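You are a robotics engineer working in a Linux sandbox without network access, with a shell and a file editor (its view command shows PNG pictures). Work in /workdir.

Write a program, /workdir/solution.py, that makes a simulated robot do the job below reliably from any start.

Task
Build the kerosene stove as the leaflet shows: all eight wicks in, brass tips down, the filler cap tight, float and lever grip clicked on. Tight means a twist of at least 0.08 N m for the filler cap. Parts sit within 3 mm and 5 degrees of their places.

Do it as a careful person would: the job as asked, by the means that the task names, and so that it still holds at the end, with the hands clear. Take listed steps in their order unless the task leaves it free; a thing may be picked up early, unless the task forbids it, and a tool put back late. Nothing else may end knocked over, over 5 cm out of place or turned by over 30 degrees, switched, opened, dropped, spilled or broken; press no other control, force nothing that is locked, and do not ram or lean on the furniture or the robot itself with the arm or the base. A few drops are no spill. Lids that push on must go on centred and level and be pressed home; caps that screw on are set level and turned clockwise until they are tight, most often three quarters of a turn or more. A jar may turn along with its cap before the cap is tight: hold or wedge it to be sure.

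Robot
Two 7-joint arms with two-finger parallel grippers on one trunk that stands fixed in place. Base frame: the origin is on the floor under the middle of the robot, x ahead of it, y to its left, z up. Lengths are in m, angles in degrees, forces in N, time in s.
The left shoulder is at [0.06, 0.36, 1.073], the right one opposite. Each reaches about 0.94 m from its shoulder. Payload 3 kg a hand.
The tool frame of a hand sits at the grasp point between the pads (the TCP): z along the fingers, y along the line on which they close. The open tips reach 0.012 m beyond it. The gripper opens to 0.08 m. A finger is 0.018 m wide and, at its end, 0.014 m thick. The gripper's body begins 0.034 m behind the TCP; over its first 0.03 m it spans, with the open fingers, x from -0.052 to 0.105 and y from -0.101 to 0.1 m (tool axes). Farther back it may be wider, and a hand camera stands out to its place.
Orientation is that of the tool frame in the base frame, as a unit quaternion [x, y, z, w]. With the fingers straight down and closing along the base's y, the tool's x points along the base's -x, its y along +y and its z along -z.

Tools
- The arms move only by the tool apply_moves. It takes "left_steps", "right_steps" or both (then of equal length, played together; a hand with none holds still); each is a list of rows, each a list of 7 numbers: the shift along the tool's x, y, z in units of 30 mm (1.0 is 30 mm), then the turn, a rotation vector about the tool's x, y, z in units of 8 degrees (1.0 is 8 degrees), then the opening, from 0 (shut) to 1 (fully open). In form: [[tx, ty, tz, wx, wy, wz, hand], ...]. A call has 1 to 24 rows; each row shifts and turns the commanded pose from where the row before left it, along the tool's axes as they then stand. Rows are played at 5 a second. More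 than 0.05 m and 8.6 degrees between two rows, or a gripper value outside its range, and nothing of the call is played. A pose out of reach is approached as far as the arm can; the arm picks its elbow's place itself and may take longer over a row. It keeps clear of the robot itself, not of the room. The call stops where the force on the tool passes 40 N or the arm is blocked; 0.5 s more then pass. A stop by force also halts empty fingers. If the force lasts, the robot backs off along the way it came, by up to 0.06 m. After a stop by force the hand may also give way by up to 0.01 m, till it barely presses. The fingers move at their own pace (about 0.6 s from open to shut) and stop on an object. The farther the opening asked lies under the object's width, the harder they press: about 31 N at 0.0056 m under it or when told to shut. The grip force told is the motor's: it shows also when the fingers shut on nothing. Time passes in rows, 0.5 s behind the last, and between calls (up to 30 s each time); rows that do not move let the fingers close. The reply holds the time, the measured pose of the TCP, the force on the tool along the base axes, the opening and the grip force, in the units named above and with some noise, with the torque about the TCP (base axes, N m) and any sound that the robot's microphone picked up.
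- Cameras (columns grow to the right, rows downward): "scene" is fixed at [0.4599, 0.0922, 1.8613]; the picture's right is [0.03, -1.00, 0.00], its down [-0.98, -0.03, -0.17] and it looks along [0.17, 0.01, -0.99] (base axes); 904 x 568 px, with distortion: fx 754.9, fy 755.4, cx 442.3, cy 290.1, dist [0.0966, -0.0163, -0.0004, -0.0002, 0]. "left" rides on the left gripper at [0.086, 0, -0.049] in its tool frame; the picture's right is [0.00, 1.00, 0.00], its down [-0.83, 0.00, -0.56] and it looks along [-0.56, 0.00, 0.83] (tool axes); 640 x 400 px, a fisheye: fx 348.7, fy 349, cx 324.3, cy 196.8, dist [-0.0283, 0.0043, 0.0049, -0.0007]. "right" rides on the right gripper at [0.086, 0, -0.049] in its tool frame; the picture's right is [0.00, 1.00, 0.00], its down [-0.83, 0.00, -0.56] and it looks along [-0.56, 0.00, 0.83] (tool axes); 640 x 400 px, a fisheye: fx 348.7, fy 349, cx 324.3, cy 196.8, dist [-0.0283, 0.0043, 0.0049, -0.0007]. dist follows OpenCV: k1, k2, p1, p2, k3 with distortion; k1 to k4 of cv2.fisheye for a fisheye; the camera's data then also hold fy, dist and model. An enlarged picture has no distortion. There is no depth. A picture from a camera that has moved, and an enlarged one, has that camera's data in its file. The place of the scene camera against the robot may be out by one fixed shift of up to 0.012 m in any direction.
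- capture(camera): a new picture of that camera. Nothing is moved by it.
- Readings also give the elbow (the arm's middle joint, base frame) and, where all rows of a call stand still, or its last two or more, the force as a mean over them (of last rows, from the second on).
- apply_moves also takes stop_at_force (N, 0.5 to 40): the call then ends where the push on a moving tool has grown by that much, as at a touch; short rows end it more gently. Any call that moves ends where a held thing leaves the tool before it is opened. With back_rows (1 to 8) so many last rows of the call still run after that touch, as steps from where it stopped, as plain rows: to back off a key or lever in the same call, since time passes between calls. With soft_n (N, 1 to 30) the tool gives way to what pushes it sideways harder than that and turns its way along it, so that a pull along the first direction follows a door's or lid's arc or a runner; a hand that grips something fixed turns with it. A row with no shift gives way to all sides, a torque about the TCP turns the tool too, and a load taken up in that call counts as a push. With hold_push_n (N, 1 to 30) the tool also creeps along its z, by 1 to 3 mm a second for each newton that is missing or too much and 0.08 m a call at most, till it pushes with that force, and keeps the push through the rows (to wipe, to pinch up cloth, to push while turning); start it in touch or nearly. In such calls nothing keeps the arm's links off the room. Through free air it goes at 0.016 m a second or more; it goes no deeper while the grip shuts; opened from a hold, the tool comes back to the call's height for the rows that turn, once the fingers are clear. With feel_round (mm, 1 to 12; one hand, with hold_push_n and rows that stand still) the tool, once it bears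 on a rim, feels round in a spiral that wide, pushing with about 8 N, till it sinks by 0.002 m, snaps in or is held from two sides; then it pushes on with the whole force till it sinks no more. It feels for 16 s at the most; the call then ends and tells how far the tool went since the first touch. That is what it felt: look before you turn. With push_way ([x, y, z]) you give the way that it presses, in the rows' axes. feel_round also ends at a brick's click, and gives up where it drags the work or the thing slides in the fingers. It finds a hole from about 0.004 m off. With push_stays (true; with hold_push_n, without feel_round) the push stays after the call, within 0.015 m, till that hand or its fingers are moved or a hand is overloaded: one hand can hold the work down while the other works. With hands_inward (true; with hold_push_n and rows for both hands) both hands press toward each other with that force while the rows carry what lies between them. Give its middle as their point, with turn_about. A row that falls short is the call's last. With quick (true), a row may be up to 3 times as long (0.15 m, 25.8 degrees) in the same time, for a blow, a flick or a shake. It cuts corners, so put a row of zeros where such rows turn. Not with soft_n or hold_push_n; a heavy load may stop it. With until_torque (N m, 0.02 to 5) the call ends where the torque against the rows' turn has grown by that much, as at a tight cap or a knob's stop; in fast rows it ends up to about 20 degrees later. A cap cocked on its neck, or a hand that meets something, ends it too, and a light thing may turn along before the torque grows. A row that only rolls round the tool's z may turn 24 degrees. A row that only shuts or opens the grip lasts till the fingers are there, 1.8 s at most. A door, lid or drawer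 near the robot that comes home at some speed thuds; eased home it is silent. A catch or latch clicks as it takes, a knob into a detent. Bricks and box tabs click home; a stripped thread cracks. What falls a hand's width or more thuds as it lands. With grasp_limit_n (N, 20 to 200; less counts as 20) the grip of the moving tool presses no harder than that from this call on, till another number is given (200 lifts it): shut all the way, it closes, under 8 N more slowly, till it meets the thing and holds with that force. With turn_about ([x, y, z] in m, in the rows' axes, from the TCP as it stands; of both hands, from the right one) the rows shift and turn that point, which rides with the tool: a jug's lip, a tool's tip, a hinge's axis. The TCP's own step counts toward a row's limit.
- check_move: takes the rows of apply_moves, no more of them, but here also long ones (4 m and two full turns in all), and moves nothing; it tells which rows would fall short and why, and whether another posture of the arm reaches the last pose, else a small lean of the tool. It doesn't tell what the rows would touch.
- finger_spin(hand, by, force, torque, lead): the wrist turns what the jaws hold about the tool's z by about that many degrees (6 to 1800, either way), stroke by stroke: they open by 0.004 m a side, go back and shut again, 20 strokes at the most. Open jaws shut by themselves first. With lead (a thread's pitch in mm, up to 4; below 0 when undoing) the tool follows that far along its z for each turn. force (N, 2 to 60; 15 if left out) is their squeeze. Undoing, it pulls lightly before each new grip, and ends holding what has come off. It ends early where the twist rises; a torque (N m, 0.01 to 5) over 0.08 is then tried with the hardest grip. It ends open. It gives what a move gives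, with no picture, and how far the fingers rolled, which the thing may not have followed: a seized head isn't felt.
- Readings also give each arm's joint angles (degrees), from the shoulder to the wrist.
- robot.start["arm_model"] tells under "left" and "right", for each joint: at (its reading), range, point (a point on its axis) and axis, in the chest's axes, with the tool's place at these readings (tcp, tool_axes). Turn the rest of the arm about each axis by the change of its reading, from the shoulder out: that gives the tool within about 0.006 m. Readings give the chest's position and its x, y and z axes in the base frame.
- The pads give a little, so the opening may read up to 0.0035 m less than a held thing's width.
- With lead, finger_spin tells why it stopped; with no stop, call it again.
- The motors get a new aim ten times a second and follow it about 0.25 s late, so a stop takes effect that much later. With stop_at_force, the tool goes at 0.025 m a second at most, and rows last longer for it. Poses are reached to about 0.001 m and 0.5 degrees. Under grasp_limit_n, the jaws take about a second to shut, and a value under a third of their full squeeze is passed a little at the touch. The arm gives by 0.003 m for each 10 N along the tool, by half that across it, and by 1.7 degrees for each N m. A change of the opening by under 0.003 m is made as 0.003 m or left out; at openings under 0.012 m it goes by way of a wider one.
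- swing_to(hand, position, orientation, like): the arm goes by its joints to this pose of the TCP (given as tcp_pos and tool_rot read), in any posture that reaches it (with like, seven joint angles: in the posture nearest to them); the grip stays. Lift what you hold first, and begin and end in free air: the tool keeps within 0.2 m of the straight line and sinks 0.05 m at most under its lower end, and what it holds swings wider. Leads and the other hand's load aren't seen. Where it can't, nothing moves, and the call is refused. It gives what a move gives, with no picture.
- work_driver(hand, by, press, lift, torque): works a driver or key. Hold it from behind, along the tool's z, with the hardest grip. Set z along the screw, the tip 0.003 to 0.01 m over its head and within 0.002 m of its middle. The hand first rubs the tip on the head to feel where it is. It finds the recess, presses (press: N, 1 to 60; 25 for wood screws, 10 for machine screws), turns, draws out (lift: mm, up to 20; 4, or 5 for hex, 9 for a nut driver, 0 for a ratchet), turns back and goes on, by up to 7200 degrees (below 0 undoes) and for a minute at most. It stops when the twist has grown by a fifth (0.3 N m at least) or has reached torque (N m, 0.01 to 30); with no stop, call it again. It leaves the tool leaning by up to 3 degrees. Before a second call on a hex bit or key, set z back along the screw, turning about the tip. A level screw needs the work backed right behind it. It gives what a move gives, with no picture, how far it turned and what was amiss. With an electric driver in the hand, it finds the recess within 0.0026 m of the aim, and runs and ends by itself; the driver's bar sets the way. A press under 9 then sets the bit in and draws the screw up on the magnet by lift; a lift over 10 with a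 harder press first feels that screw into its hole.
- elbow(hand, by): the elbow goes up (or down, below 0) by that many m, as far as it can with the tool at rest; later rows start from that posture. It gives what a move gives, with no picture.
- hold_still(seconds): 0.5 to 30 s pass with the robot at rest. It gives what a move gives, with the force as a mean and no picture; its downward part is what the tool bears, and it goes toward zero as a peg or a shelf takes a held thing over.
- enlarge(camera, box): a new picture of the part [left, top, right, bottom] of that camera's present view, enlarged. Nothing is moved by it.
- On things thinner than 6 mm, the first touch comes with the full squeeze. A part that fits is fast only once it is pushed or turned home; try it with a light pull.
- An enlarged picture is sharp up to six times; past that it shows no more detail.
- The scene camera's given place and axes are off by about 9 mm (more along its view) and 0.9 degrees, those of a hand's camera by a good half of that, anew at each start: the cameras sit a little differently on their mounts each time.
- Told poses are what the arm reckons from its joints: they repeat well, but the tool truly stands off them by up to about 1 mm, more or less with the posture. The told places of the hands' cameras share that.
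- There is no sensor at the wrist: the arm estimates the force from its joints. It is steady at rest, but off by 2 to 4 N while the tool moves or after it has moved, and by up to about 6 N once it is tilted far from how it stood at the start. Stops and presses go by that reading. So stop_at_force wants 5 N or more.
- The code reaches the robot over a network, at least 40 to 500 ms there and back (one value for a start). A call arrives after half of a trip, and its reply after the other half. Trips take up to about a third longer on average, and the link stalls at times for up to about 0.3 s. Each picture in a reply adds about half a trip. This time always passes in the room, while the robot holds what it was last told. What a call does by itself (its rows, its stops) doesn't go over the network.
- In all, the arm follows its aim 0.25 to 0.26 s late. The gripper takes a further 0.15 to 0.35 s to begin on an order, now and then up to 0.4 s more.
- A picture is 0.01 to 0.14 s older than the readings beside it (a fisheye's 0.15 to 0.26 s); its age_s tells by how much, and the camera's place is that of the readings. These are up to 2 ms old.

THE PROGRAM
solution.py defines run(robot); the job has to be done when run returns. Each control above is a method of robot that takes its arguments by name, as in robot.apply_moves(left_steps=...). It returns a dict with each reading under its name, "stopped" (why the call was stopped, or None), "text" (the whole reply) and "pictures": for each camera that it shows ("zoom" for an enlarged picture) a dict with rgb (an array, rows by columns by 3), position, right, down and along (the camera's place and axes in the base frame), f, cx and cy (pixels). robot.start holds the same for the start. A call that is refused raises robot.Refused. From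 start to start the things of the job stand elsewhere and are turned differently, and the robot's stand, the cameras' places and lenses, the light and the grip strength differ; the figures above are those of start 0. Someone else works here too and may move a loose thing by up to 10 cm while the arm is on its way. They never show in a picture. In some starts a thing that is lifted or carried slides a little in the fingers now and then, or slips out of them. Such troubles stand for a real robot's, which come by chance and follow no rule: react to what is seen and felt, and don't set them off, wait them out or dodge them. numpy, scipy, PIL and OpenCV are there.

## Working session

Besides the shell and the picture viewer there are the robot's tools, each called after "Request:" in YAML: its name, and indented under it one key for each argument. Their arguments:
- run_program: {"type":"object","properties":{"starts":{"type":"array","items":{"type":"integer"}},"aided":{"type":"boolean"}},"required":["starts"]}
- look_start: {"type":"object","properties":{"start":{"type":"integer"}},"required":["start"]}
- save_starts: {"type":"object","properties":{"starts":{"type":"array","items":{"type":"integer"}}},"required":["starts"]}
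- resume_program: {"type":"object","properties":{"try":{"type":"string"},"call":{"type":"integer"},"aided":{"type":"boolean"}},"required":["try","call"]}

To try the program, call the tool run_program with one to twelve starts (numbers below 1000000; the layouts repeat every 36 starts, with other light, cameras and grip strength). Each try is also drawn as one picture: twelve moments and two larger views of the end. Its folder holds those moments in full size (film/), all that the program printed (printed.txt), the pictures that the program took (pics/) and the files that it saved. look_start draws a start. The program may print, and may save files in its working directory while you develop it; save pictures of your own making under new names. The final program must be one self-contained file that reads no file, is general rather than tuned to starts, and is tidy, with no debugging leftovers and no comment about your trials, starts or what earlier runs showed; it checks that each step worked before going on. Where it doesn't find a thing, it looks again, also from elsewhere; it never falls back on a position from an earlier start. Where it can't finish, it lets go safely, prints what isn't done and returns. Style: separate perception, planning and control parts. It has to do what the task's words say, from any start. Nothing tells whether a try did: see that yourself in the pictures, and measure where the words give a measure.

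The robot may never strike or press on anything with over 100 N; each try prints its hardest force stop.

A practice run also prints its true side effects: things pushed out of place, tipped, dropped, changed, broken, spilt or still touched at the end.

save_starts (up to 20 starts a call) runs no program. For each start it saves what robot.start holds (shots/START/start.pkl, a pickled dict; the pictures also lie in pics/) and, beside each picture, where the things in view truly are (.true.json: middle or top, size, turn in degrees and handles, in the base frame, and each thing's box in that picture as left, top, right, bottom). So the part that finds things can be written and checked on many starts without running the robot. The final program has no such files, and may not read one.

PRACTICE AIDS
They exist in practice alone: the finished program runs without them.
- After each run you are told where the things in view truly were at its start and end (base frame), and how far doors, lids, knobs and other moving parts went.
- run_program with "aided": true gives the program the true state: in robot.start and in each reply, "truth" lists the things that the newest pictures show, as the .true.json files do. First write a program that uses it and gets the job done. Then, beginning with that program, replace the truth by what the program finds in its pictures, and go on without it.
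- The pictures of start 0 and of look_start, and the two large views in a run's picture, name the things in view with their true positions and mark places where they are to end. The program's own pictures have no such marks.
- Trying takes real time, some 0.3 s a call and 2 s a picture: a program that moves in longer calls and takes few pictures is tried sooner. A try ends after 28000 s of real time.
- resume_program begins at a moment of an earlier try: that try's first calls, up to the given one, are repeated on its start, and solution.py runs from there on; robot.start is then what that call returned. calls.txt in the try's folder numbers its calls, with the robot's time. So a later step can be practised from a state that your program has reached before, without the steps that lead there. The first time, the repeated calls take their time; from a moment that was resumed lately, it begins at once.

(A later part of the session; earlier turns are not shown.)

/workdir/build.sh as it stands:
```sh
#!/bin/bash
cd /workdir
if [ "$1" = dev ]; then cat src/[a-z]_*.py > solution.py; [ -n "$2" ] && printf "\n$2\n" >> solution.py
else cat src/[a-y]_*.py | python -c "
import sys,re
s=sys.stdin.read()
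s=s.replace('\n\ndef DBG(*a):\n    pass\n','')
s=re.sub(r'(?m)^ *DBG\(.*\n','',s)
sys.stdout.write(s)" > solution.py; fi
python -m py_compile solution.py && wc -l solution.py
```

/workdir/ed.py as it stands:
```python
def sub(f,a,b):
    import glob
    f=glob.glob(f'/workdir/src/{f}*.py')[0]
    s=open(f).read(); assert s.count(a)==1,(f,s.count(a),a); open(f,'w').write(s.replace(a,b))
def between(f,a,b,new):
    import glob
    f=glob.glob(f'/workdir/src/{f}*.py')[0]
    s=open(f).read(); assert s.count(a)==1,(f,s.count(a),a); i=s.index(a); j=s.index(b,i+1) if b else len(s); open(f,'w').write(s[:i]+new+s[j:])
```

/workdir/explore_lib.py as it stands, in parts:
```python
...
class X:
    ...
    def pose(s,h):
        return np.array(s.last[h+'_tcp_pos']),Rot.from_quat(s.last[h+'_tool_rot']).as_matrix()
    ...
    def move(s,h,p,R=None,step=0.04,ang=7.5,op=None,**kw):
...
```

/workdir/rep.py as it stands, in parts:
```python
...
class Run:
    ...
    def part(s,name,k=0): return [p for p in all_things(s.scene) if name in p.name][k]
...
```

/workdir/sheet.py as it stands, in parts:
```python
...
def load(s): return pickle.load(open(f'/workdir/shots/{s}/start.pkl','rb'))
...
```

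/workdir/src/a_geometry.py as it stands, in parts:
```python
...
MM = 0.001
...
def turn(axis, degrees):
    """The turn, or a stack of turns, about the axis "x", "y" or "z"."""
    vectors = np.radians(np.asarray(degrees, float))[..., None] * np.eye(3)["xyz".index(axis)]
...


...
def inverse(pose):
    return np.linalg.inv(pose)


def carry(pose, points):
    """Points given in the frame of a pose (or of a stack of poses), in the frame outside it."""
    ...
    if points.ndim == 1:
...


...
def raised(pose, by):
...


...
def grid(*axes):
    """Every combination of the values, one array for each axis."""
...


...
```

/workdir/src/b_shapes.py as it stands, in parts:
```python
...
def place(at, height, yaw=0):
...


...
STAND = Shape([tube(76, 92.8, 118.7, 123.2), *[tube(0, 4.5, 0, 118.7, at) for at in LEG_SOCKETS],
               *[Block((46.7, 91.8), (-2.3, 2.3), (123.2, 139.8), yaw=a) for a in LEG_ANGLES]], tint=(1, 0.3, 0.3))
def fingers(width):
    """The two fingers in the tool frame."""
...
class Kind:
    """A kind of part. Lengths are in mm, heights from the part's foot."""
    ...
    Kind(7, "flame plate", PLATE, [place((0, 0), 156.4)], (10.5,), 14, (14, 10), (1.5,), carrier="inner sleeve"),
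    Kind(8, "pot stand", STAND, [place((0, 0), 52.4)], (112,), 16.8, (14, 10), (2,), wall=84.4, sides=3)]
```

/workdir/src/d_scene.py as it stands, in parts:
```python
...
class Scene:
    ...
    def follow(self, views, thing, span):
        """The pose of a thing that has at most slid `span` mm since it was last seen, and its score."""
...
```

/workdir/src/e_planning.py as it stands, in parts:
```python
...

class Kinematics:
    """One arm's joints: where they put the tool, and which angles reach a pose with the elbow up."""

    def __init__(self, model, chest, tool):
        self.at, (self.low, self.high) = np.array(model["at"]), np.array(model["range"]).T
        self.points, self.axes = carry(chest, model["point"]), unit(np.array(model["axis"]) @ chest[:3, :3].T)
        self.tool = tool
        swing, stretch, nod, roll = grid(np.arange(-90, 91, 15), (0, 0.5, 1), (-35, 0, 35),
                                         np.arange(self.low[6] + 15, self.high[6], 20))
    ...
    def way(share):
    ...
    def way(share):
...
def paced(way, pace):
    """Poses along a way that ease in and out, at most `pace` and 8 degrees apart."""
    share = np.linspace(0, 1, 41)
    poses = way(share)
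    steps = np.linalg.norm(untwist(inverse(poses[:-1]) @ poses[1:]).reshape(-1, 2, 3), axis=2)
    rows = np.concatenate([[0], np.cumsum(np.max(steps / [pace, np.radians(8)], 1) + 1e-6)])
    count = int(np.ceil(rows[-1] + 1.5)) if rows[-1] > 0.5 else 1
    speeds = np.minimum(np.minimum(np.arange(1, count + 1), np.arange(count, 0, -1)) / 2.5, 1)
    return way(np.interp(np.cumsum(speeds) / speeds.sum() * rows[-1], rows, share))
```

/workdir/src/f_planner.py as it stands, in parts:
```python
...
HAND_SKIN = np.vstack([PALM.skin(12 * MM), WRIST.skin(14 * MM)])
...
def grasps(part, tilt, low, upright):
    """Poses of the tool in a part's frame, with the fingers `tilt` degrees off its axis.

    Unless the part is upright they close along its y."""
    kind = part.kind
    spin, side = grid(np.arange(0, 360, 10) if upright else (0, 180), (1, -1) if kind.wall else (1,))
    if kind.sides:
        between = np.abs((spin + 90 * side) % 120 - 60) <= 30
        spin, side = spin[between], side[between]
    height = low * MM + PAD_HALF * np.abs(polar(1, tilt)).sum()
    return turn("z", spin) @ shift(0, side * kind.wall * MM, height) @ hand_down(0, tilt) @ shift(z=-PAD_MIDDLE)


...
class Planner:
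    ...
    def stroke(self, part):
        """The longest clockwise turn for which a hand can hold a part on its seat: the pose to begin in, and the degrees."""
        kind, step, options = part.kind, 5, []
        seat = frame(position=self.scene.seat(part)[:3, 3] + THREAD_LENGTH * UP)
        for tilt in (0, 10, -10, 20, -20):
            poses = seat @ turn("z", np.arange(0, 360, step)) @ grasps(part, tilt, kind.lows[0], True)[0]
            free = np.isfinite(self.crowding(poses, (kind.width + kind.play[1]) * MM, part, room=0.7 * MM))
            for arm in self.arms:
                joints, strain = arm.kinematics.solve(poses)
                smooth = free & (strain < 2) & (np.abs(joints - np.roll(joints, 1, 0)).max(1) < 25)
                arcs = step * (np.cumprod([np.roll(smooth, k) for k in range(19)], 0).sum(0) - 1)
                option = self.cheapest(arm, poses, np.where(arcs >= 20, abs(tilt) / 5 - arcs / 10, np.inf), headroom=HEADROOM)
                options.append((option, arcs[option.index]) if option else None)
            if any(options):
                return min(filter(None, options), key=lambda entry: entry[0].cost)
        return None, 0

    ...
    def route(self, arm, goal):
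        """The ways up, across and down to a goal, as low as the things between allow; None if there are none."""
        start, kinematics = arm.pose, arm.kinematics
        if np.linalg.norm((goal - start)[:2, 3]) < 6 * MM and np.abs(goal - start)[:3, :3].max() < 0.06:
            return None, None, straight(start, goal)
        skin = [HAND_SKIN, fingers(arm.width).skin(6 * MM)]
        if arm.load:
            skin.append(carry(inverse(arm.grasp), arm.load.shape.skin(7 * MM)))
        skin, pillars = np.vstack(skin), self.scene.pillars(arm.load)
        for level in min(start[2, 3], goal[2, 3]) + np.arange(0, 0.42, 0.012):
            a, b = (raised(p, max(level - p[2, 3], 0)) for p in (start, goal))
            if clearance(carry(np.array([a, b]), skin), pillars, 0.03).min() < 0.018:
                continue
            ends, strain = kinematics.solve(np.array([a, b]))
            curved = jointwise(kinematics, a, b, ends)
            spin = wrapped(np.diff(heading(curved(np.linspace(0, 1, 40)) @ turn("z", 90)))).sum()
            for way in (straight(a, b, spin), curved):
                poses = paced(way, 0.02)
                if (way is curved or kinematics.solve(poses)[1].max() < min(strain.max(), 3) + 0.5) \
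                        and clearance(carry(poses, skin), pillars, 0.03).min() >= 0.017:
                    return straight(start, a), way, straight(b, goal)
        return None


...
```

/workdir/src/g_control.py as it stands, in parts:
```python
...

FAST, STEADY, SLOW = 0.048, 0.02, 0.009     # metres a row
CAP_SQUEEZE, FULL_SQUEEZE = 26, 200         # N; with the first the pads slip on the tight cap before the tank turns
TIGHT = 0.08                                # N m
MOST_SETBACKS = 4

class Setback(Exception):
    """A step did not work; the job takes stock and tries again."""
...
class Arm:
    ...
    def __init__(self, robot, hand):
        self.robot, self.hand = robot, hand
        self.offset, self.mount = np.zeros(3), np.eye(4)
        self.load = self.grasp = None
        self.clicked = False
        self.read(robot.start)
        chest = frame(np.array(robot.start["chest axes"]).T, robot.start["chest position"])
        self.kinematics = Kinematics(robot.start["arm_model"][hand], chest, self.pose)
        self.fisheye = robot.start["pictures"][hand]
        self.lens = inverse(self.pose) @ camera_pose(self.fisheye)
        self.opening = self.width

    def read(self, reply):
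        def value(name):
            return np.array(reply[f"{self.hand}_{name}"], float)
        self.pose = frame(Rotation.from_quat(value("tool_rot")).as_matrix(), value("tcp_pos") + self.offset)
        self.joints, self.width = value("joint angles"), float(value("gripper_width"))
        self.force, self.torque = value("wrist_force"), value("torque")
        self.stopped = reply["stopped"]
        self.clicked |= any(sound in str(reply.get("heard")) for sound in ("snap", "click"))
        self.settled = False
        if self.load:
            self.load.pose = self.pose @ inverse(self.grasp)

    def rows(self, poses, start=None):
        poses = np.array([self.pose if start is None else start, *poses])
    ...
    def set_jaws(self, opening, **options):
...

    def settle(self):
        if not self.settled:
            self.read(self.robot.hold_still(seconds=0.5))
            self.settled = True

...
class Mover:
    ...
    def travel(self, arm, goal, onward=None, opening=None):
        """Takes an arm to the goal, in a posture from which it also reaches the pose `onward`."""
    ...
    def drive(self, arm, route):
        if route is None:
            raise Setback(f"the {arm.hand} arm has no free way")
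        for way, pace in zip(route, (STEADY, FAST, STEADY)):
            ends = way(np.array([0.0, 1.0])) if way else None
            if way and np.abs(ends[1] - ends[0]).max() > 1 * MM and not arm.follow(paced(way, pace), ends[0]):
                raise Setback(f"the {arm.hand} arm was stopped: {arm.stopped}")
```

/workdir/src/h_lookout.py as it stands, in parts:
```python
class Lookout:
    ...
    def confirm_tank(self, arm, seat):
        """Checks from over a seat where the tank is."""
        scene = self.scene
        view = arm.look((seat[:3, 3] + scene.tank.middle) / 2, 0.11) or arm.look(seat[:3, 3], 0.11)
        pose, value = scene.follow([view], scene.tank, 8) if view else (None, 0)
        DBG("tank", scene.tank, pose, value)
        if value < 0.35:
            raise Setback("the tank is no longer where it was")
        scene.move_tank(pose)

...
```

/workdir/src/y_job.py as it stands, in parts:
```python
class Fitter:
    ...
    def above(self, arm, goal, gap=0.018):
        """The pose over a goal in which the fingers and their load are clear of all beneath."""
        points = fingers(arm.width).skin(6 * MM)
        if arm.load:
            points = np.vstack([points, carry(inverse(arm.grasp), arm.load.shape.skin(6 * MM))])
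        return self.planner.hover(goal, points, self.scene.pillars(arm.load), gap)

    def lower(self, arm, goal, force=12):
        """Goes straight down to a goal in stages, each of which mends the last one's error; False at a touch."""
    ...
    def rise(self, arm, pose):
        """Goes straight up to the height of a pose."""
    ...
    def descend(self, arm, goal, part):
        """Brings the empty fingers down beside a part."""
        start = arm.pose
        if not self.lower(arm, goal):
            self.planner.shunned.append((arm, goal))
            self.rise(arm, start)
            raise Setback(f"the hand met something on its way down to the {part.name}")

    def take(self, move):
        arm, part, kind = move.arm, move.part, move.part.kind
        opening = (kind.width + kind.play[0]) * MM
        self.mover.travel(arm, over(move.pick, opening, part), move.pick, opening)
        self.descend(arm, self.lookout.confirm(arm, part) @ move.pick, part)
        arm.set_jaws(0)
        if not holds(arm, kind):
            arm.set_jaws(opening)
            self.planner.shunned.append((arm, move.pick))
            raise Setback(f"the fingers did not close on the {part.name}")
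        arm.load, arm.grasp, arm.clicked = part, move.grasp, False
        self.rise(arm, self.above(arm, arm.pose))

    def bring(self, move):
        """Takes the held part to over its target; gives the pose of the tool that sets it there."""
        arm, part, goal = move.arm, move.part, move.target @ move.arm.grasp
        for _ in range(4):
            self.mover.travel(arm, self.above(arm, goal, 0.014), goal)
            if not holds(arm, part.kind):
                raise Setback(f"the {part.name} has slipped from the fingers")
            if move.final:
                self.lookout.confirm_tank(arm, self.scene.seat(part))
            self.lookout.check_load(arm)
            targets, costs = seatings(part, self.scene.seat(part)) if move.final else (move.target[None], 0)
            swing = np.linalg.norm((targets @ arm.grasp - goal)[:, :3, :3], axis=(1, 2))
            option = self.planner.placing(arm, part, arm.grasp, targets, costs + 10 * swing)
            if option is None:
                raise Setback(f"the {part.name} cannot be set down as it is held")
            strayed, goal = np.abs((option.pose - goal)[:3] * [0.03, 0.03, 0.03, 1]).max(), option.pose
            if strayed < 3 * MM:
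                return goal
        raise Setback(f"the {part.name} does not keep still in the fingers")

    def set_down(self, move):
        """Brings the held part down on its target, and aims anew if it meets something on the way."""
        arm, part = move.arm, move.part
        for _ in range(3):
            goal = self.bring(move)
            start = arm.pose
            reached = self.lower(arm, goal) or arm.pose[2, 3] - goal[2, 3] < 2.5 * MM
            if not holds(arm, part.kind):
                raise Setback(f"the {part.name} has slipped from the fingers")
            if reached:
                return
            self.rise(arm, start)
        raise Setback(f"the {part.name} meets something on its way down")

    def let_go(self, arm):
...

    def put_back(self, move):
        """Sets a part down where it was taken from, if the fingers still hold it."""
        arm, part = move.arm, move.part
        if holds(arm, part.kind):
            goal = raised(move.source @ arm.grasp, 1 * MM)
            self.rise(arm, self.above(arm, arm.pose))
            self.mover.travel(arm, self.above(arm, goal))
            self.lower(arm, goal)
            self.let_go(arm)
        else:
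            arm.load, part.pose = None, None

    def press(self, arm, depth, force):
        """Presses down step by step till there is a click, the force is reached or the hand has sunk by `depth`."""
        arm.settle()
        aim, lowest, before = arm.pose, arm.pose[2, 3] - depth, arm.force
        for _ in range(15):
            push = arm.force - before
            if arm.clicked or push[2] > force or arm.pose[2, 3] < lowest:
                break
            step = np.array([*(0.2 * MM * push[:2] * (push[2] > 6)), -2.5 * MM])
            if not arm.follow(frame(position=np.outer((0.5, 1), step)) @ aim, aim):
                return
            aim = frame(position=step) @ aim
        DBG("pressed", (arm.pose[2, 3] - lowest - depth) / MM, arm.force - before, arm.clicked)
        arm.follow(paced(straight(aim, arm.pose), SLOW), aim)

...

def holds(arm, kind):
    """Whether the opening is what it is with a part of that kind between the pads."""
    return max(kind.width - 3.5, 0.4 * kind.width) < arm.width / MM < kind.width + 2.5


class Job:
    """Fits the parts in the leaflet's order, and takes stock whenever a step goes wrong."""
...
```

```bash
cd /workdir && cat ed.py && cat > tmp/e.py <<'E'
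from ed import *
sub('b','''Kind(8, "pot stand", STAND, [place((0, 0), 52.4)], (112,), 16.8, (14, 10), (2,), wall=84.4, sides=3)''',
 '''Kind(8, "pot stand", STAND, [place((0, 0), 52.4)], (119,), 46.1, (14, 10), (2,), wall=69.75, sides=3)''')
sub('f','''        between = np.abs((spin + 90 * side) % 120 - 60) <= 30
        spin, side = spin[between], side[between]
''','''        along_rib = (spin + 90 * side) % (360 // kind.sides) == 0
        spin, side = spin[along_rib], side[along_rib]
''')
sub('f','part, room=0.7 * MM))','part, room=2 * MM))')
sub('e','''    """Poses along a way that ease in and out, at most `pace` and 8 degrees apart."""''',
'''    """Poses along a way that ease in and out, at most `pace` and 8 degrees apart, and that sink gently."""''')
sub('e','''    rows = np.concatenate([[0], np.cumsum(np.max(steps / [pace, np.radians(8)], 1) + 1e-6)])
''','''    steps = np.column_stack([steps, -np.diff(poses[:, 2, 3])]) / [pace, np.radians(8), SINKING]
    rows = np.concatenate([[0], np.cumsum(steps.max(1) + 1e-6)])
''')
sub('e','''class Kinematics:''','''FAST, STEADY, SLOW, SINKING = 0.048, 0.02, 0.009, 0.013     # metres a row


class Kinematics:''')
sub('g','''FAST, STEADY, SLOW = 0.048, 0.02, 0.009     # metres a row
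''','')
sub('g','''        for way, pace in zip(route, (STEADY, FAST, STEADY)):
            ends = way(np.array([0.0, 1.0])) if way else None
            if way and np.abs(ends[1] - ends[0]).max() > 1 * MM and not arm.follow(paced(way, pace), ends[0]):
                raise Setback(f"the {arm.hand} arm was stopped: {arm.stopped}")
''','''        for way, pace, guard in zip(route, (STEADY, FAST, STEADY), ({}, {}, {"stop_at_force": 15} if arm.load else {})):
            ends = way(np.array([0.0, 1.0])) if way else None
            if way and np.abs(ends[1] - ends[0]).max() > 1 * MM:
                arm.check_hold()
                if not arm.follow(paced(way, pace), ends[0], **guard):
                    raise Setback(f"the {arm.hand} arm was stopped: {arm.stopped}")
        arm.check_hold()
''')
sub('g','''    def settle(self):''','''    def holds(self, part):
        """Whether the opening is what it is with that part between the pads."""
        width = part.kind.width
        return max(width - 3.5, 0.4 * width) < self.width / MM < width + 2.5

    def check_hold(self):
        if self.load and not self.holds(self.load):
            raise Setback(f"the {self.load.name} has slipped in the fingers")

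    def settle(self):''')
sub('y','''def holds(arm, kind):
    """Whether the opening is what it is with a part of that kind between the pads."""
    return max(kind.width - 3.5, 0.4 * kind.width) < arm.width / MM < kind.width + 2.5


''','')
sub('y','''            if not holds(arm, part.kind):
                raise Setback(f"the {part.name} has slipped from the fingers")
            if move.final:''','''            if move.final:''')
sub('y','''            if not holds(arm, part.kind):
                raise Setback(f"the {part.name} has slipped from the fingers")
            if reached:''','''            arm.check_hold()
            if reached:''')
sub('y','''        if not holds(arm, kind):
            arm.set_jaws(opening)''','''        if not arm.holds(part):
            arm.set_jaws(opening)''')
sub('y','if holds(arm, part.kind):','if arm.holds(part):')
sub('y','if not holds(arm, kind):','if not arm.holds(part):')
E
python < tmp/e.py && grep -n 'holds' src/*.py && cat t4.py && ./build.sh dev
```

```text
def sub(f,a,b):
    import glob
    f=glob.glob(f'/workdir/src/{f}*.py')[0]
    s=open(f).read(); assert s.count(a)==1,(f,s.count(a),a); open(f,'w').write(s.replace(a,b))
def between(f,a,b,new):
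    import glob
    f=glob.glob(f'/workdir/src/{f}*.py')[0]
    s=open(f).read(); assert s.count(a)==1,(f,s.count(a),a); i=s.index(a); j=s.index(b,i+1) if b else len(s); open(f,'w').write(s[:i]+new+s[j:])
src/f_planner.py:146:        """The best pose of the tool for setting down a part that it holds so, at one of the targets; or None."""
src/g_control.py:76:    def holds(self, part):
src/g_control.py:82:        if self.load and not self.holds(self.load):
src/y_job.py:41:        if not arm.holds(part):
src/y_job.py:87:        if arm.holds(part):
src/y_job.py:140:            if not arm.holds(part):
from tools import *
import json,time
g=load_src('a','b','c','d','e','f','g'); globals().update(g)
class R: pass
import os; FAST_=os.environ.get('SMALL')
def setup(s):
    r=R(); r.start=pickle.load(open(f'shots/{s}/start.pkl','rb'))
    arms=[Arm(r,h) for h in HANDS]; sc=Scene()
    T=json.load(open(f'shots/{s}/pics/000_scene.true.json'))['things']; T+= [t for h in HANDS for t in json.load(open(f'shots/{s}/pics/000_{h}.true.json'))['things']]
    w=np.unique([t['centre'] for t in T if t['name']=='stove wick'],axis=0); c=(w.min(0)+w.max(0))/2
    tank=shift(round((c[0]+.15-.04)/.05)*.05+.04,round((c[1]-.205-.02)/.05)*.05+.02,.7505); sc.tank.pose=tank; sc.rack.pose=tank@shift(-.15,.205); sc.mat.pose=tank@shift(-.055)
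    k=0
    for p in sc.parts:
        if p.name=='wick': p.pose=sc.rack.pose@place(RACK_HOLES[k],0); k+=1; continue
        t=[t for t in T if t['name']=={'float':'oil float'}.get(p.name,p.name)]
        if not t: print('missing',p.name); continue
        t=t[0]; yaw=t['yaw']+90 if p.name=='pot stand' else (180 if p.name=='filler cap' else 0 if p.name=='lever grip' else t['yaw'])
        p.pose=shift(*t['centre'])@turn('z',yaw)@turn('y',t['tilt'] if p.name!='pot stand' else 0)@shift(z=-p.shape.height/2)
        if t['tilt']==0: p.pose[2,3]=.7505
    for a in arms: a.pose=rest_pose(a.hand); a.joints=a.kinematics.solve(a.pose[None])[0][0]
    return sc,Planner(sc,arms),arms
def tl(p): return f"{heading(p):.0f}/{np.degrees(np.arcsin(p[2,0])):.0f}"
if __name__=='__main__':
  for s in map(int,sys.argv[1:]):
    sc,pl,arms=setup(s); line=[]
    for p in sc.parts:
        if p.pose is None or (FAST_ and not p.small): continue
        for _ in range(6):
            t0=time.time(); m=pl.next_move(p)
            if isinstance(m,Shove):
                line.append(f"SHOVE {p.name[:5]} {m.cost:.1f} {(m.move[:2]*1e3).round()} {tl(m.start)}/{np.degrees(np.arcsin(m.start[2,1])):.0f} w{m.width} {time.time()-t0:.0f}s"); p.pose=frame(position=m.move)@p.pose; continue
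            direct=m and m.final
            if not m: line.append(f'{p.name[:5]} NONE {time.time()-t0:.0f}s'); break
            if not direct or m.cost>4 or p.small: line.append(f"{m.part.name[:5]}{'' if direct else '*'} {m.arm.hand[0]}{m.cost:.1f} {tl(m.pick)}>{tl(m.target@m.grasp)}"+(f" {time.time()-t0:.0f}s" if time.time()-t0>4 else ''))
            if direct: break
            m.part.pose=raised(m.target,-MM)
        p.pose=sc.seat(p); p.fitted=True
    print(s,sc.tank.pose[:2,3].round(2),' | '.join(line),flush=True)
2143 solution.py
```

```bash
cd /workdir && grep -A14 'MOVE heat jacket' runs/018_start16/log.txt | sed 's/q\[[^]]*\]//' | cut -c1-170 | tail -4; cat > tmp/e.py <<'E'
from ed import *
sub('g','''        for way, pace, guard in zip(route, (STEADY, FAST, STEADY), ({}, {}, {"stop_at_force": 15} if arm.load else {})):
            ends = way(np.array([0.0, 1.0])) if way else None
            if way and np.abs(ends[1] - ends[0]).max() > 1 * MM:
                arm.check_hold()
                if not arm.follow(paced(way, pace), ends[0], **guard):
                    raise Setback(f"the {arm.hand} arm was stopped: {arm.stopped}")
        arm.check_hold()
''','''        for way, pace, guard in zip(route, (STEADY, FAST, STEADY), ({}, {}, {"stop_at_force": 15} if arm.load else {})):
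            ends = way(np.array([0.0, 1.0])) if way else None
            if way and np.abs(ends[1] - ends[0]).max() > 1 * MM and not arm.follow(paced(way, pace), ends[0], **guard):
                raise Setback(f"the {arm.hand} arm was stopped: {arm.stopped}")
''')
sub('g','''    def check_hold(self):
        if self.load and not self.holds(self.load):
            raise Setback(f"the {self.load.name} has slipped in the fingers")
''','''    def check_hold(self):
        """Tells by the opening whether the load is still between the pads as it was."""
        part = self.load
        if self.width < 0.6 * MM:
            self.load = part.pose = None
            raise Setback(f"the {part.name} has slipped out of the fingers")
        if not (self.swung or self.holds(part)):
            self.swung = True
            raise Setback(f"the {part.name} has turned in the fingers")

    def cargo(self):
        """Points all over the load in the tool frame, and wherever it may be if it has swung in the fingers."""
        points = carry(inverse(self.grasp), self.load.shape.skin(6 * MM)) if self.load else np.zeros((0, 3))
        if self.swung:
            nod, roll = grid(*[np.arange(-90, 91, 22.5)] * 2)
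            points = np.vstack([points, *carry(turn("y", nod) @ turn("x", roll), points[::29])])
        return points
''')
sub('g','''            self.load.pose = self.pose @ inverse(self.grasp)
''','''            self.load.pose = self.pose @ inverse(self.grasp)
            self.check_hold()
''')
sub('g','''        self.clicked = False
        self.read(robot.start)''','''        self.clicked = self.swung = False
        self.read(robot.start)''')
sub('f','''        skin = [HAND_SKIN, fingers(arm.width).skin(6 * MM)]
        if arm.load:
            skin.append(carry(inverse(arm.grasp), arm.load.shape.skin(7 * MM)))
        skin, pillars = np.vstack(skin), self.scene.pillars(arm.load)
''','''        skin, pillars = np.vstack([HAND_SKIN, fingers(arm.width).skin(6 * MM), arm.cargo()]), self.scene.pillars(arm.load)
''')
sub('y','''        points = fingers(arm.width).skin(6 * MM)
        if arm.load:
            points = np.vstack([points, carry(inverse(arm.grasp), arm.load.shape.skin(6 * MM))])
''','''        points = np.vstack([fingers(arm.width).skin(6 * MM), arm.cargo()])
''')
sub('y','arm.load, arm.grasp, arm.clicked = part, move.grasp, False','arm.load, arm.grasp, arm.clicked, arm.swung = part, move.grasp, False, False')
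between('y','''            reached = self.lower(arm, goal) or''','''            self.rise(arm, start)
        raise Setback(f"the {part.name} meets''','''            if self.lower(arm, goal) or arm.pose[2, 3] - goal[2, 3] < 2.5 * MM:
                return
''')
between('y','''    def put_back(self, move):''','''    def press(''','''    def put_back(self, move):
        """Sets the held part down where it was taken from."""
        arm = move.arm
        goal = raised(move.source @ arm.grasp, 1 * MM)
        self.rise(arm, self.above(arm, arm.pose))
        self.mover.travel(arm, self.above(arm, goal))
        self.lower(arm, goal, force=8)
        self.let_go(arm)

''')
sub('h','''        if value < 0.35:
            raise Setback(f"the {part.name} is not in the fingers as it should be")''','''        if value < 0.35:
            arm.swung = True
            raise Setback(f"the {part.name} is not in the fingers as it should be")''')
sub('g','MOST_SETBACKS = 4','MOST_SETBACKS = 6')
E
python < tmp/e.py && ./build.sh dev && timeout 500 python t4.py 1 2 33 8 3 2>&1 | cut -c1-600
```

```text
  798 apply r  n1 t1042.5 [0.744, -0.5194, 0.8347] yaw-130 tilt-0  F[-2.1, -2.4, -0.3] Tz0.02 w0.0018   
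  799 apply r  n3 t1043.8 [0.7442, -0.5197, 0.8536] yaw-130 tilt-0  F[0.5, -1.7, -0.7] Tz-0.11 w0.0018   
  801 apply r  n10 t1046.9 [0.7446, -0.52, 1.0215] yaw-130 tilt-0  F[-0.8, -1.2, 0.1] Tz-0.1 w0.0018   
  802 apply r  n10 t1049.5 [0.7469, -0.1228, 1.023] yaw-129 tilt-0  F[0.6, -1.0, -1.6] Tz0.1 w0.0018   
2146 solution.py
1 [0.84 0.02] pot s* l0.6 30/0>30/0 20s | lever l5.2 120/34>-10/34 8s | float* r5.0 14/26>-40/26 8s | float r8.1 -40/52>-150/-44 | fille l2.2 180/-20>0/10
2 [ 0.74 -0.08] lever* l5.2 180/-5>-120/-5 15s | lever l4.9 -120/51>130/-34 | SHOVE float 0.3 [-49. -49.] 135/0/0 w0.08 5s | float* l7.6 141/16>-0/16 7s | float r8.1 -0/52>-100/-44 | fille r4.5 -110/-20>-160/-20
33 [ 0.54 -0.13] pot s* r0.5 -78/0>-60/0 30s | SHOVE lever 3.6 [ -9. -34.] -15/-20/0 w0.08 14s | SHOVE lever 1.6 [-35. -61.] 150/0/0 w0.08 8s | lever l2.7 140/0>170/0 | float* r6.2 -8/26>120/26 8s | float r7.6 120/52>-50/-44 | fille l3.0 100/10>-0/10
8 [ 0.79 -0.03] lever l1.8 130/-20>130/-20 | float r1.4 -140/-10>180/-10 | pot s* l0.4 115/0>120/0 | fille l5.5 90/-27>150/-27
3 [ 0.74 -0.03] lever l4.4 160/-20>130/-20 | float* r6.3 169/-6>-60/-6 8s | float r7.8 120/52>-150/-44 | SHOVE fille 6.1 [20.  0.] 90/42/18 w0.006 9s | SHOVE fille 4.4 [19.  5.] -75/-20/0 w0.08 8s | SHOVE fille 4.1 [ 9. 34.] 165/0/-10 w0.08 6s | pot s* l0.4 127/0>150/0 8s | SHOVE fille 0.2 [49. 49.] 135/24/0 w0.08 2s | fille l1.9 -30/0>0/0
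```

Request:
run_program:
  starts: [52,37,38,69]
  aided: true

```text
start 52: the program ran to its end; ended at 1203 s after 974 calls; force stops 0; side effects: none; picture: runs/019_start52/film.png
truly, at the start (base frame, m): stove wick middle [0.521, 0.182, 0.797], turned -90.0 degrees; stove wick middle [0.559, 0.182, 0.797], turned -90.0 degrees; stove wick middle [0.521, 0.144, 0.797], turned -90.0 degrees; stove wick middle [0.559, 0.144, 0.797], turned -90.0 degrees; stove wick middle [0.521, 0.106, 0.797], turned -90.0 degrees; stove wick middle [0.559, 0.106, 0.797], turned -90.0 degrees; stove wick middle [0.521, 0.068, 0.797], turned -90.0 degrees; stove wick middle [0.559, 0.068, 0.797], turned -90.0 degrees; inner sleeve middle [0.483, -0.085, 0.796], turned 36.0 degrees; outer sleeve middle [0.72, -0.27, 0.794], turned -90.0 degrees; heat jacket middle [0.694, -0.478, 0.792], turned -82.0 degrees; flame plate middle [0.503, -0.363, 0.761], turned 57.0 degrees; pot stand middle [0.723, 0.256, 0.821], turned -120.0 degrees; filler cap middle [0.487, -0.272, 0.758], turned -69.0 degrees; oil float middle [0.54, -0.16, 0.765], turned -90.0 degrees; lever grip middle [0.662, 0.07, 0.762], turned 98.0 degrees
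truly, at the end (base frame, m): stove wick middle [0.652, -0.062, 0.805], turned -130.0 degrees; stove wick middle [0.73, -0.094, 0.805], turned -91.0 degrees; stove wick middle [0.675, -0.04, 0.805], turned -117.0 degrees; stove wick middle [0.707, -0.117, 0.805], turned -90.0 degrees; stove wick middle [0.707, -0.04, 0.805], turned -89.0 degrees; stove wick middle [0.675, -0.117, 0.805], turned -91.0 degrees; stove wick middle [0.73, -0.063, 0.805], turned -80.0 degrees; stove wick middle [0.652, -0.095, 0.805], turned -121.0 degrees; inner sleeve middle [0.691, -0.079, 0.868], turned 66.0 degrees; outer sleeve middle [0.691, -0.078, 0.859], turned -60.0 degrees; heat jacket middle [0.69, -0.079, 0.85], turned -25.0 degrees; flame plate middle [0.692, -0.079, 0.917], turned 131.0 degrees; pot stand middle [0.69, -0.079, 0.873], turned 150.0 degrees; filler cap middle [0.607, -0.078, 0.811], turned -166.0 degrees; oil float middle [0.732, -0.152, 0.819], turned -130.0 degrees; lever grip middle [0.748, 0.02, 0.82], turned 123.0 degrees
The stove is built.
cpu 163

start 37: the program ran to its end; ended at 1121 s after 739 calls; force stops 0; side effects: none; picture: runs/019_start37/film.png
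truly, at the start (base frame, m): stove wick middle [0.671, 0.282, 0.797], turned -90.0 degrees; stove wick middle [0.709, 0.282, 0.797], turned -90.0 degrees; stove wick middle [0.671, 0.244, 0.797], turned -90.0 degrees; stove wick middle [0.709, 0.244, 0.797], turned -90.0 degrees; stove wick middle [0.671, 0.206, 0.797], turned -90.0 degrees; stove wick middle [0.709, 0.206, 0.797], turned -90.0 degrees; stove wick middle [0.671, 0.168, 0.797], turned -90.0 degrees; stove wick middle [0.709, 0.168, 0.797], turned -90.0 degrees; inner sleeve middle [0.62, -0.134, 0.796], turned 71.0 degrees; outer sleeve middle [0.87, -0.17, 0.794], turned -90.0 degrees; heat jacket middle [0.86, -0.33, 0.792], turned -90.0 degrees; flame plate middle [0.65, -0.31, 0.761], turned 73.0 degrees; pot stand middle [0.853, 0.285, 0.821], turned -90.0 degrees; filler cap middle [0.605, 0.209, 0.754], turned -57.0 degrees; oil float middle [0.707, 0.033, 0.762], turned -166.0 degrees; lever grip middle [0.66, 0.117, 0.762], turned -15.0 degrees
truly, at the end (base frame, m): stove wick middle [0.671, 0.282, 0.797], turned -90.0 degrees; stove wick middle [0.709, 0.282, 0.797], turned -90.0 degrees; stove wick middle [0.671, 0.244, 0.797], turned -90.0 degrees; stove wick middle [0.709, 0.244, 0.797], turned -90.0 degrees; stove wick middle [0.671, 0.206, 0.797], turned -90.0 degrees; stove wick middle [0.709, 0.206, 0.797], turned -90.0 degrees; stove wick middle [0.671, 0.168, 0.797], turned -90.0 degrees; stove wick middle [0.709, 0.168, 0.797], turned -90.0 degrees; inner sleeve middle [0.62, -0.134, 0.796], turned 71.0 degrees; outer sleeve middle [0.87, -0.17, 0.794], turned -90.0 degrees; heat jacket middle [0.86, -0.33, 0.792], turned -90.0 degrees; flame plate middle [0.65, -0.31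, 0.761], turned 73.0 degrees; pot stand middle [0.835, 0.338, 0.821], turned -92.0 degrees; filler cap middle [0.756, 0.025, 0.811], turned 126.0 degrees; oil float middle [0.642, 0.035, 0.762], turned -146.0 degrees; lever grip middle [0.899, 0.119, 0.82], turned -157.0 degrees
Taking stock: the pot stand is no longer where it was
Taking stock: there is no way to take the float to its place
Taking stock: there is no way to take the float to its place
Taking stock: there is no way to take the float to its place
Taking stock: there is no way to take the float to its place
Taking stock: there is no way to take the float to its place
Taking stock: there is no way to take the float to its place
Not done: float, wick, wick, wick, wick, wick, wick, wick, wick, inner sleeve, outer sleeve, heat jacket, flame plate, pot stand
cpu 247

start 38: the program ran to its end; ended at 1380 s after 782 calls; force stops 0; side effects: none; picture: runs/019_start38/film.png
truly, at the start (base frame, m): stove wick middle [0.571, 0.182, 0.797], turned -90.0 degrees; stove wick middle [0.609, 0.182, 0.797], turned -90.0 degrees; stove wick middle [0.571, 0.144, 0.797], turned -90.0 degrees; stove wick middle [0.609, 0.144, 0.797], turned -90.0 degrees; stove wick middle [0.571, 0.106, 0.797], turned -90.0 degrees; stove wick middle [0.609, 0.106, 0.797], turned -90.0 degrees; stove wick middle [0.571, 0.068, 0.797], turned -90.0 degrees; stove wick middle [0.609, 0.068, 0.797], turned -90.0 degrees; inner sleeve middle [0.562, -0.298, 0.796], turned -81.0 degrees; outer sleeve middle [0.77, -0.27, 0.794], turned -90.0 degrees; heat jacket middle [0.739, -0.408, 0.792], turned -90.0 degrees; flame plate middle [0.585, -0.425, 0.761], turned 17.0 degrees; pot stand middle [0.754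, 0.231, 0.821], turned 113.0 degrees; filler cap middle [0.56, 0.026, 0.758], turned 1.0 degrees; oil float middle [0.605, -0.004, 0.762], turned -39.0 degrees; lever grip middle [0.49, 0.074, 0.751], turned 80.0 degrees
truly, at the end (base frame, m): stove wick middle [0.571, 0.182, 0.797], turned -90.0 degrees; stove wick middle [0.609, 0.182, 0.797], turned -90.0 degrees; stove wick middle [0.571, 0.144, 0.797], turned -90.0 degrees; stove wick middle [0.609, 0.144, 0.797], turned -90.0 degrees; stove wick middle [0.571, 0.106, 0.797], turned -90.0 degrees; stove wick middle [0.609, 0.106, 0.797], turned -90.0 degrees; stove wick middle [0.571, 0.068, 0.797], turned -90.0 degrees; stove wick middle [0.609, 0.068, 0.797], turned -90.0 degrees; inner sleeve middle [0.562, -0.298, 0.796], turned -81.0 degrees; outer sleeve middle [0.77, -0.27, 0.794], turned -90.0 degrees; heat jacket middle [0.739, -0.408, 0.792], turned -90.0 degrees; flame plate middle [0.585, -0.425, 0.761], turned 17.0 degrees; pot stand middle [0.754, 0.231, 0.821], turned 113.0 degrees; filler cap middle [0.56, 0.026, 0.758], turned 1.0 degrees; oil float middle [0.547, 0.281, 0.762], turned -85.0 degrees; lever grip middle [0.797, 0.019, 0.82], turned 155.0 degrees
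Taking stock: the float is not where it was left
Taking stock: the tank is no longer where it was
Taking stock: the tank is no longer where it was
Taking stock: the tank is no longer where it was
Taking stock: the tank is no longer where it was
Taking stock: the tank is no longer where it was
Taking stock: the tank is no longer where it was
Not done: float, filler cap, wick, wick, wick, wick, wick, wick, wick, wick, inner sleeve, outer sleeve, heat jacket, flame plate, pot stand
cpu 321

start 69: the program ran to its end; ended at 1785 s after 1199 calls; force stops 0; side effects: none; picture: runs/019_start69/film.png
truly, at the start (base frame, m): stove wick middle [0.371, 0.132, 0.797], turned -90.0 degrees; stove wick middle [0.409, 0.132, 0.797], turned -90.0 degrees; stove wick middle [0.371, 0.094, 0.797], turned -90.0 degrees; stove wick middle [0.409, 0.094, 0.797], turned -90.0 degrees; stove wick middle [0.371, 0.056, 0.797], turned -90.0 degrees; stove wick middle [0.409, 0.056, 0.797], turned -90.0 degrees; stove wick middle [0.371, 0.018, 0.797], turned -90.0 degrees; stove wick middle [0.409, 0.018, 0.797], turned -90.0 degrees; inner sleeve middle [0.318, -0.327, 0.796], turned 60.0 degrees; outer sleeve middle [0.57, -0.32, 0.794], turned -90.0 degrees; heat jacket middle [0.56, -0.48, 0.792], turned -90.0 degrees; flame plate middle [0.402, -0.442, 0.761], turned 156.0 degrees; pot stand middle [0.556, 0.154, 0.821], turned -18.0 degrees; filler cap middle [0.349, -0.033, 0.758], turned 37.0 degrees; oil float middle [0.413, -0.167, 0.762], turned 172.0 degrees; lever grip middle [0.442, 0.01, 0.762], turned -162.0 degrees
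truly, at the end (base frame, m): stove wick middle [0.5, -0.112, 0.805], turned -91.0 degrees; stove wick middle [0.578, -0.146, 0.805], turned -90.0 degrees; stove wick middle [0.524, -0.09, 0.805], turned -91.0 degrees; stove wick middle [0.555, -0.169, 0.805], turned -90.0 degrees; stove wick middle [0.556, -0.091, 0.805], turned -92.0 degrees; stove wick middle [0.523, -0.168, 0.805], turned -91.0 degrees; stove wick middle [0.578, -0.114, 0.805], turned -93.0 degrees; stove wick middle [0.5, -0.145, 0.805], turned -91.0 degrees; inner sleeve middle [0.54, -0.129, 0.868], turned 100.0 degrees; outer sleeve middle [0.538, -0.129, 0.859], turned -91.0 degrees; heat jacket middle [0.538, -0.128, 0.85], turned -19.0 degrees; flame plate middle [0.539, -0.129, 0.917], turned 164.0 degrees; pot stand middle [0.539, -0.129, 0.873], turned 29.0 degrees; filler cap middle [0.455, -0.128, 0.811], turned -64.0 degrees; oil float middle [0.58, -0.202, 0.819], turned -28.0 degrees; lever grip middle [0.598, -0.031, 0.82], turned -164.0 degrees
Taking stock: the pot stand is no longer where it was
Taking stock: the pot stand is not where it was left
The stove is built.
cpu 320
```

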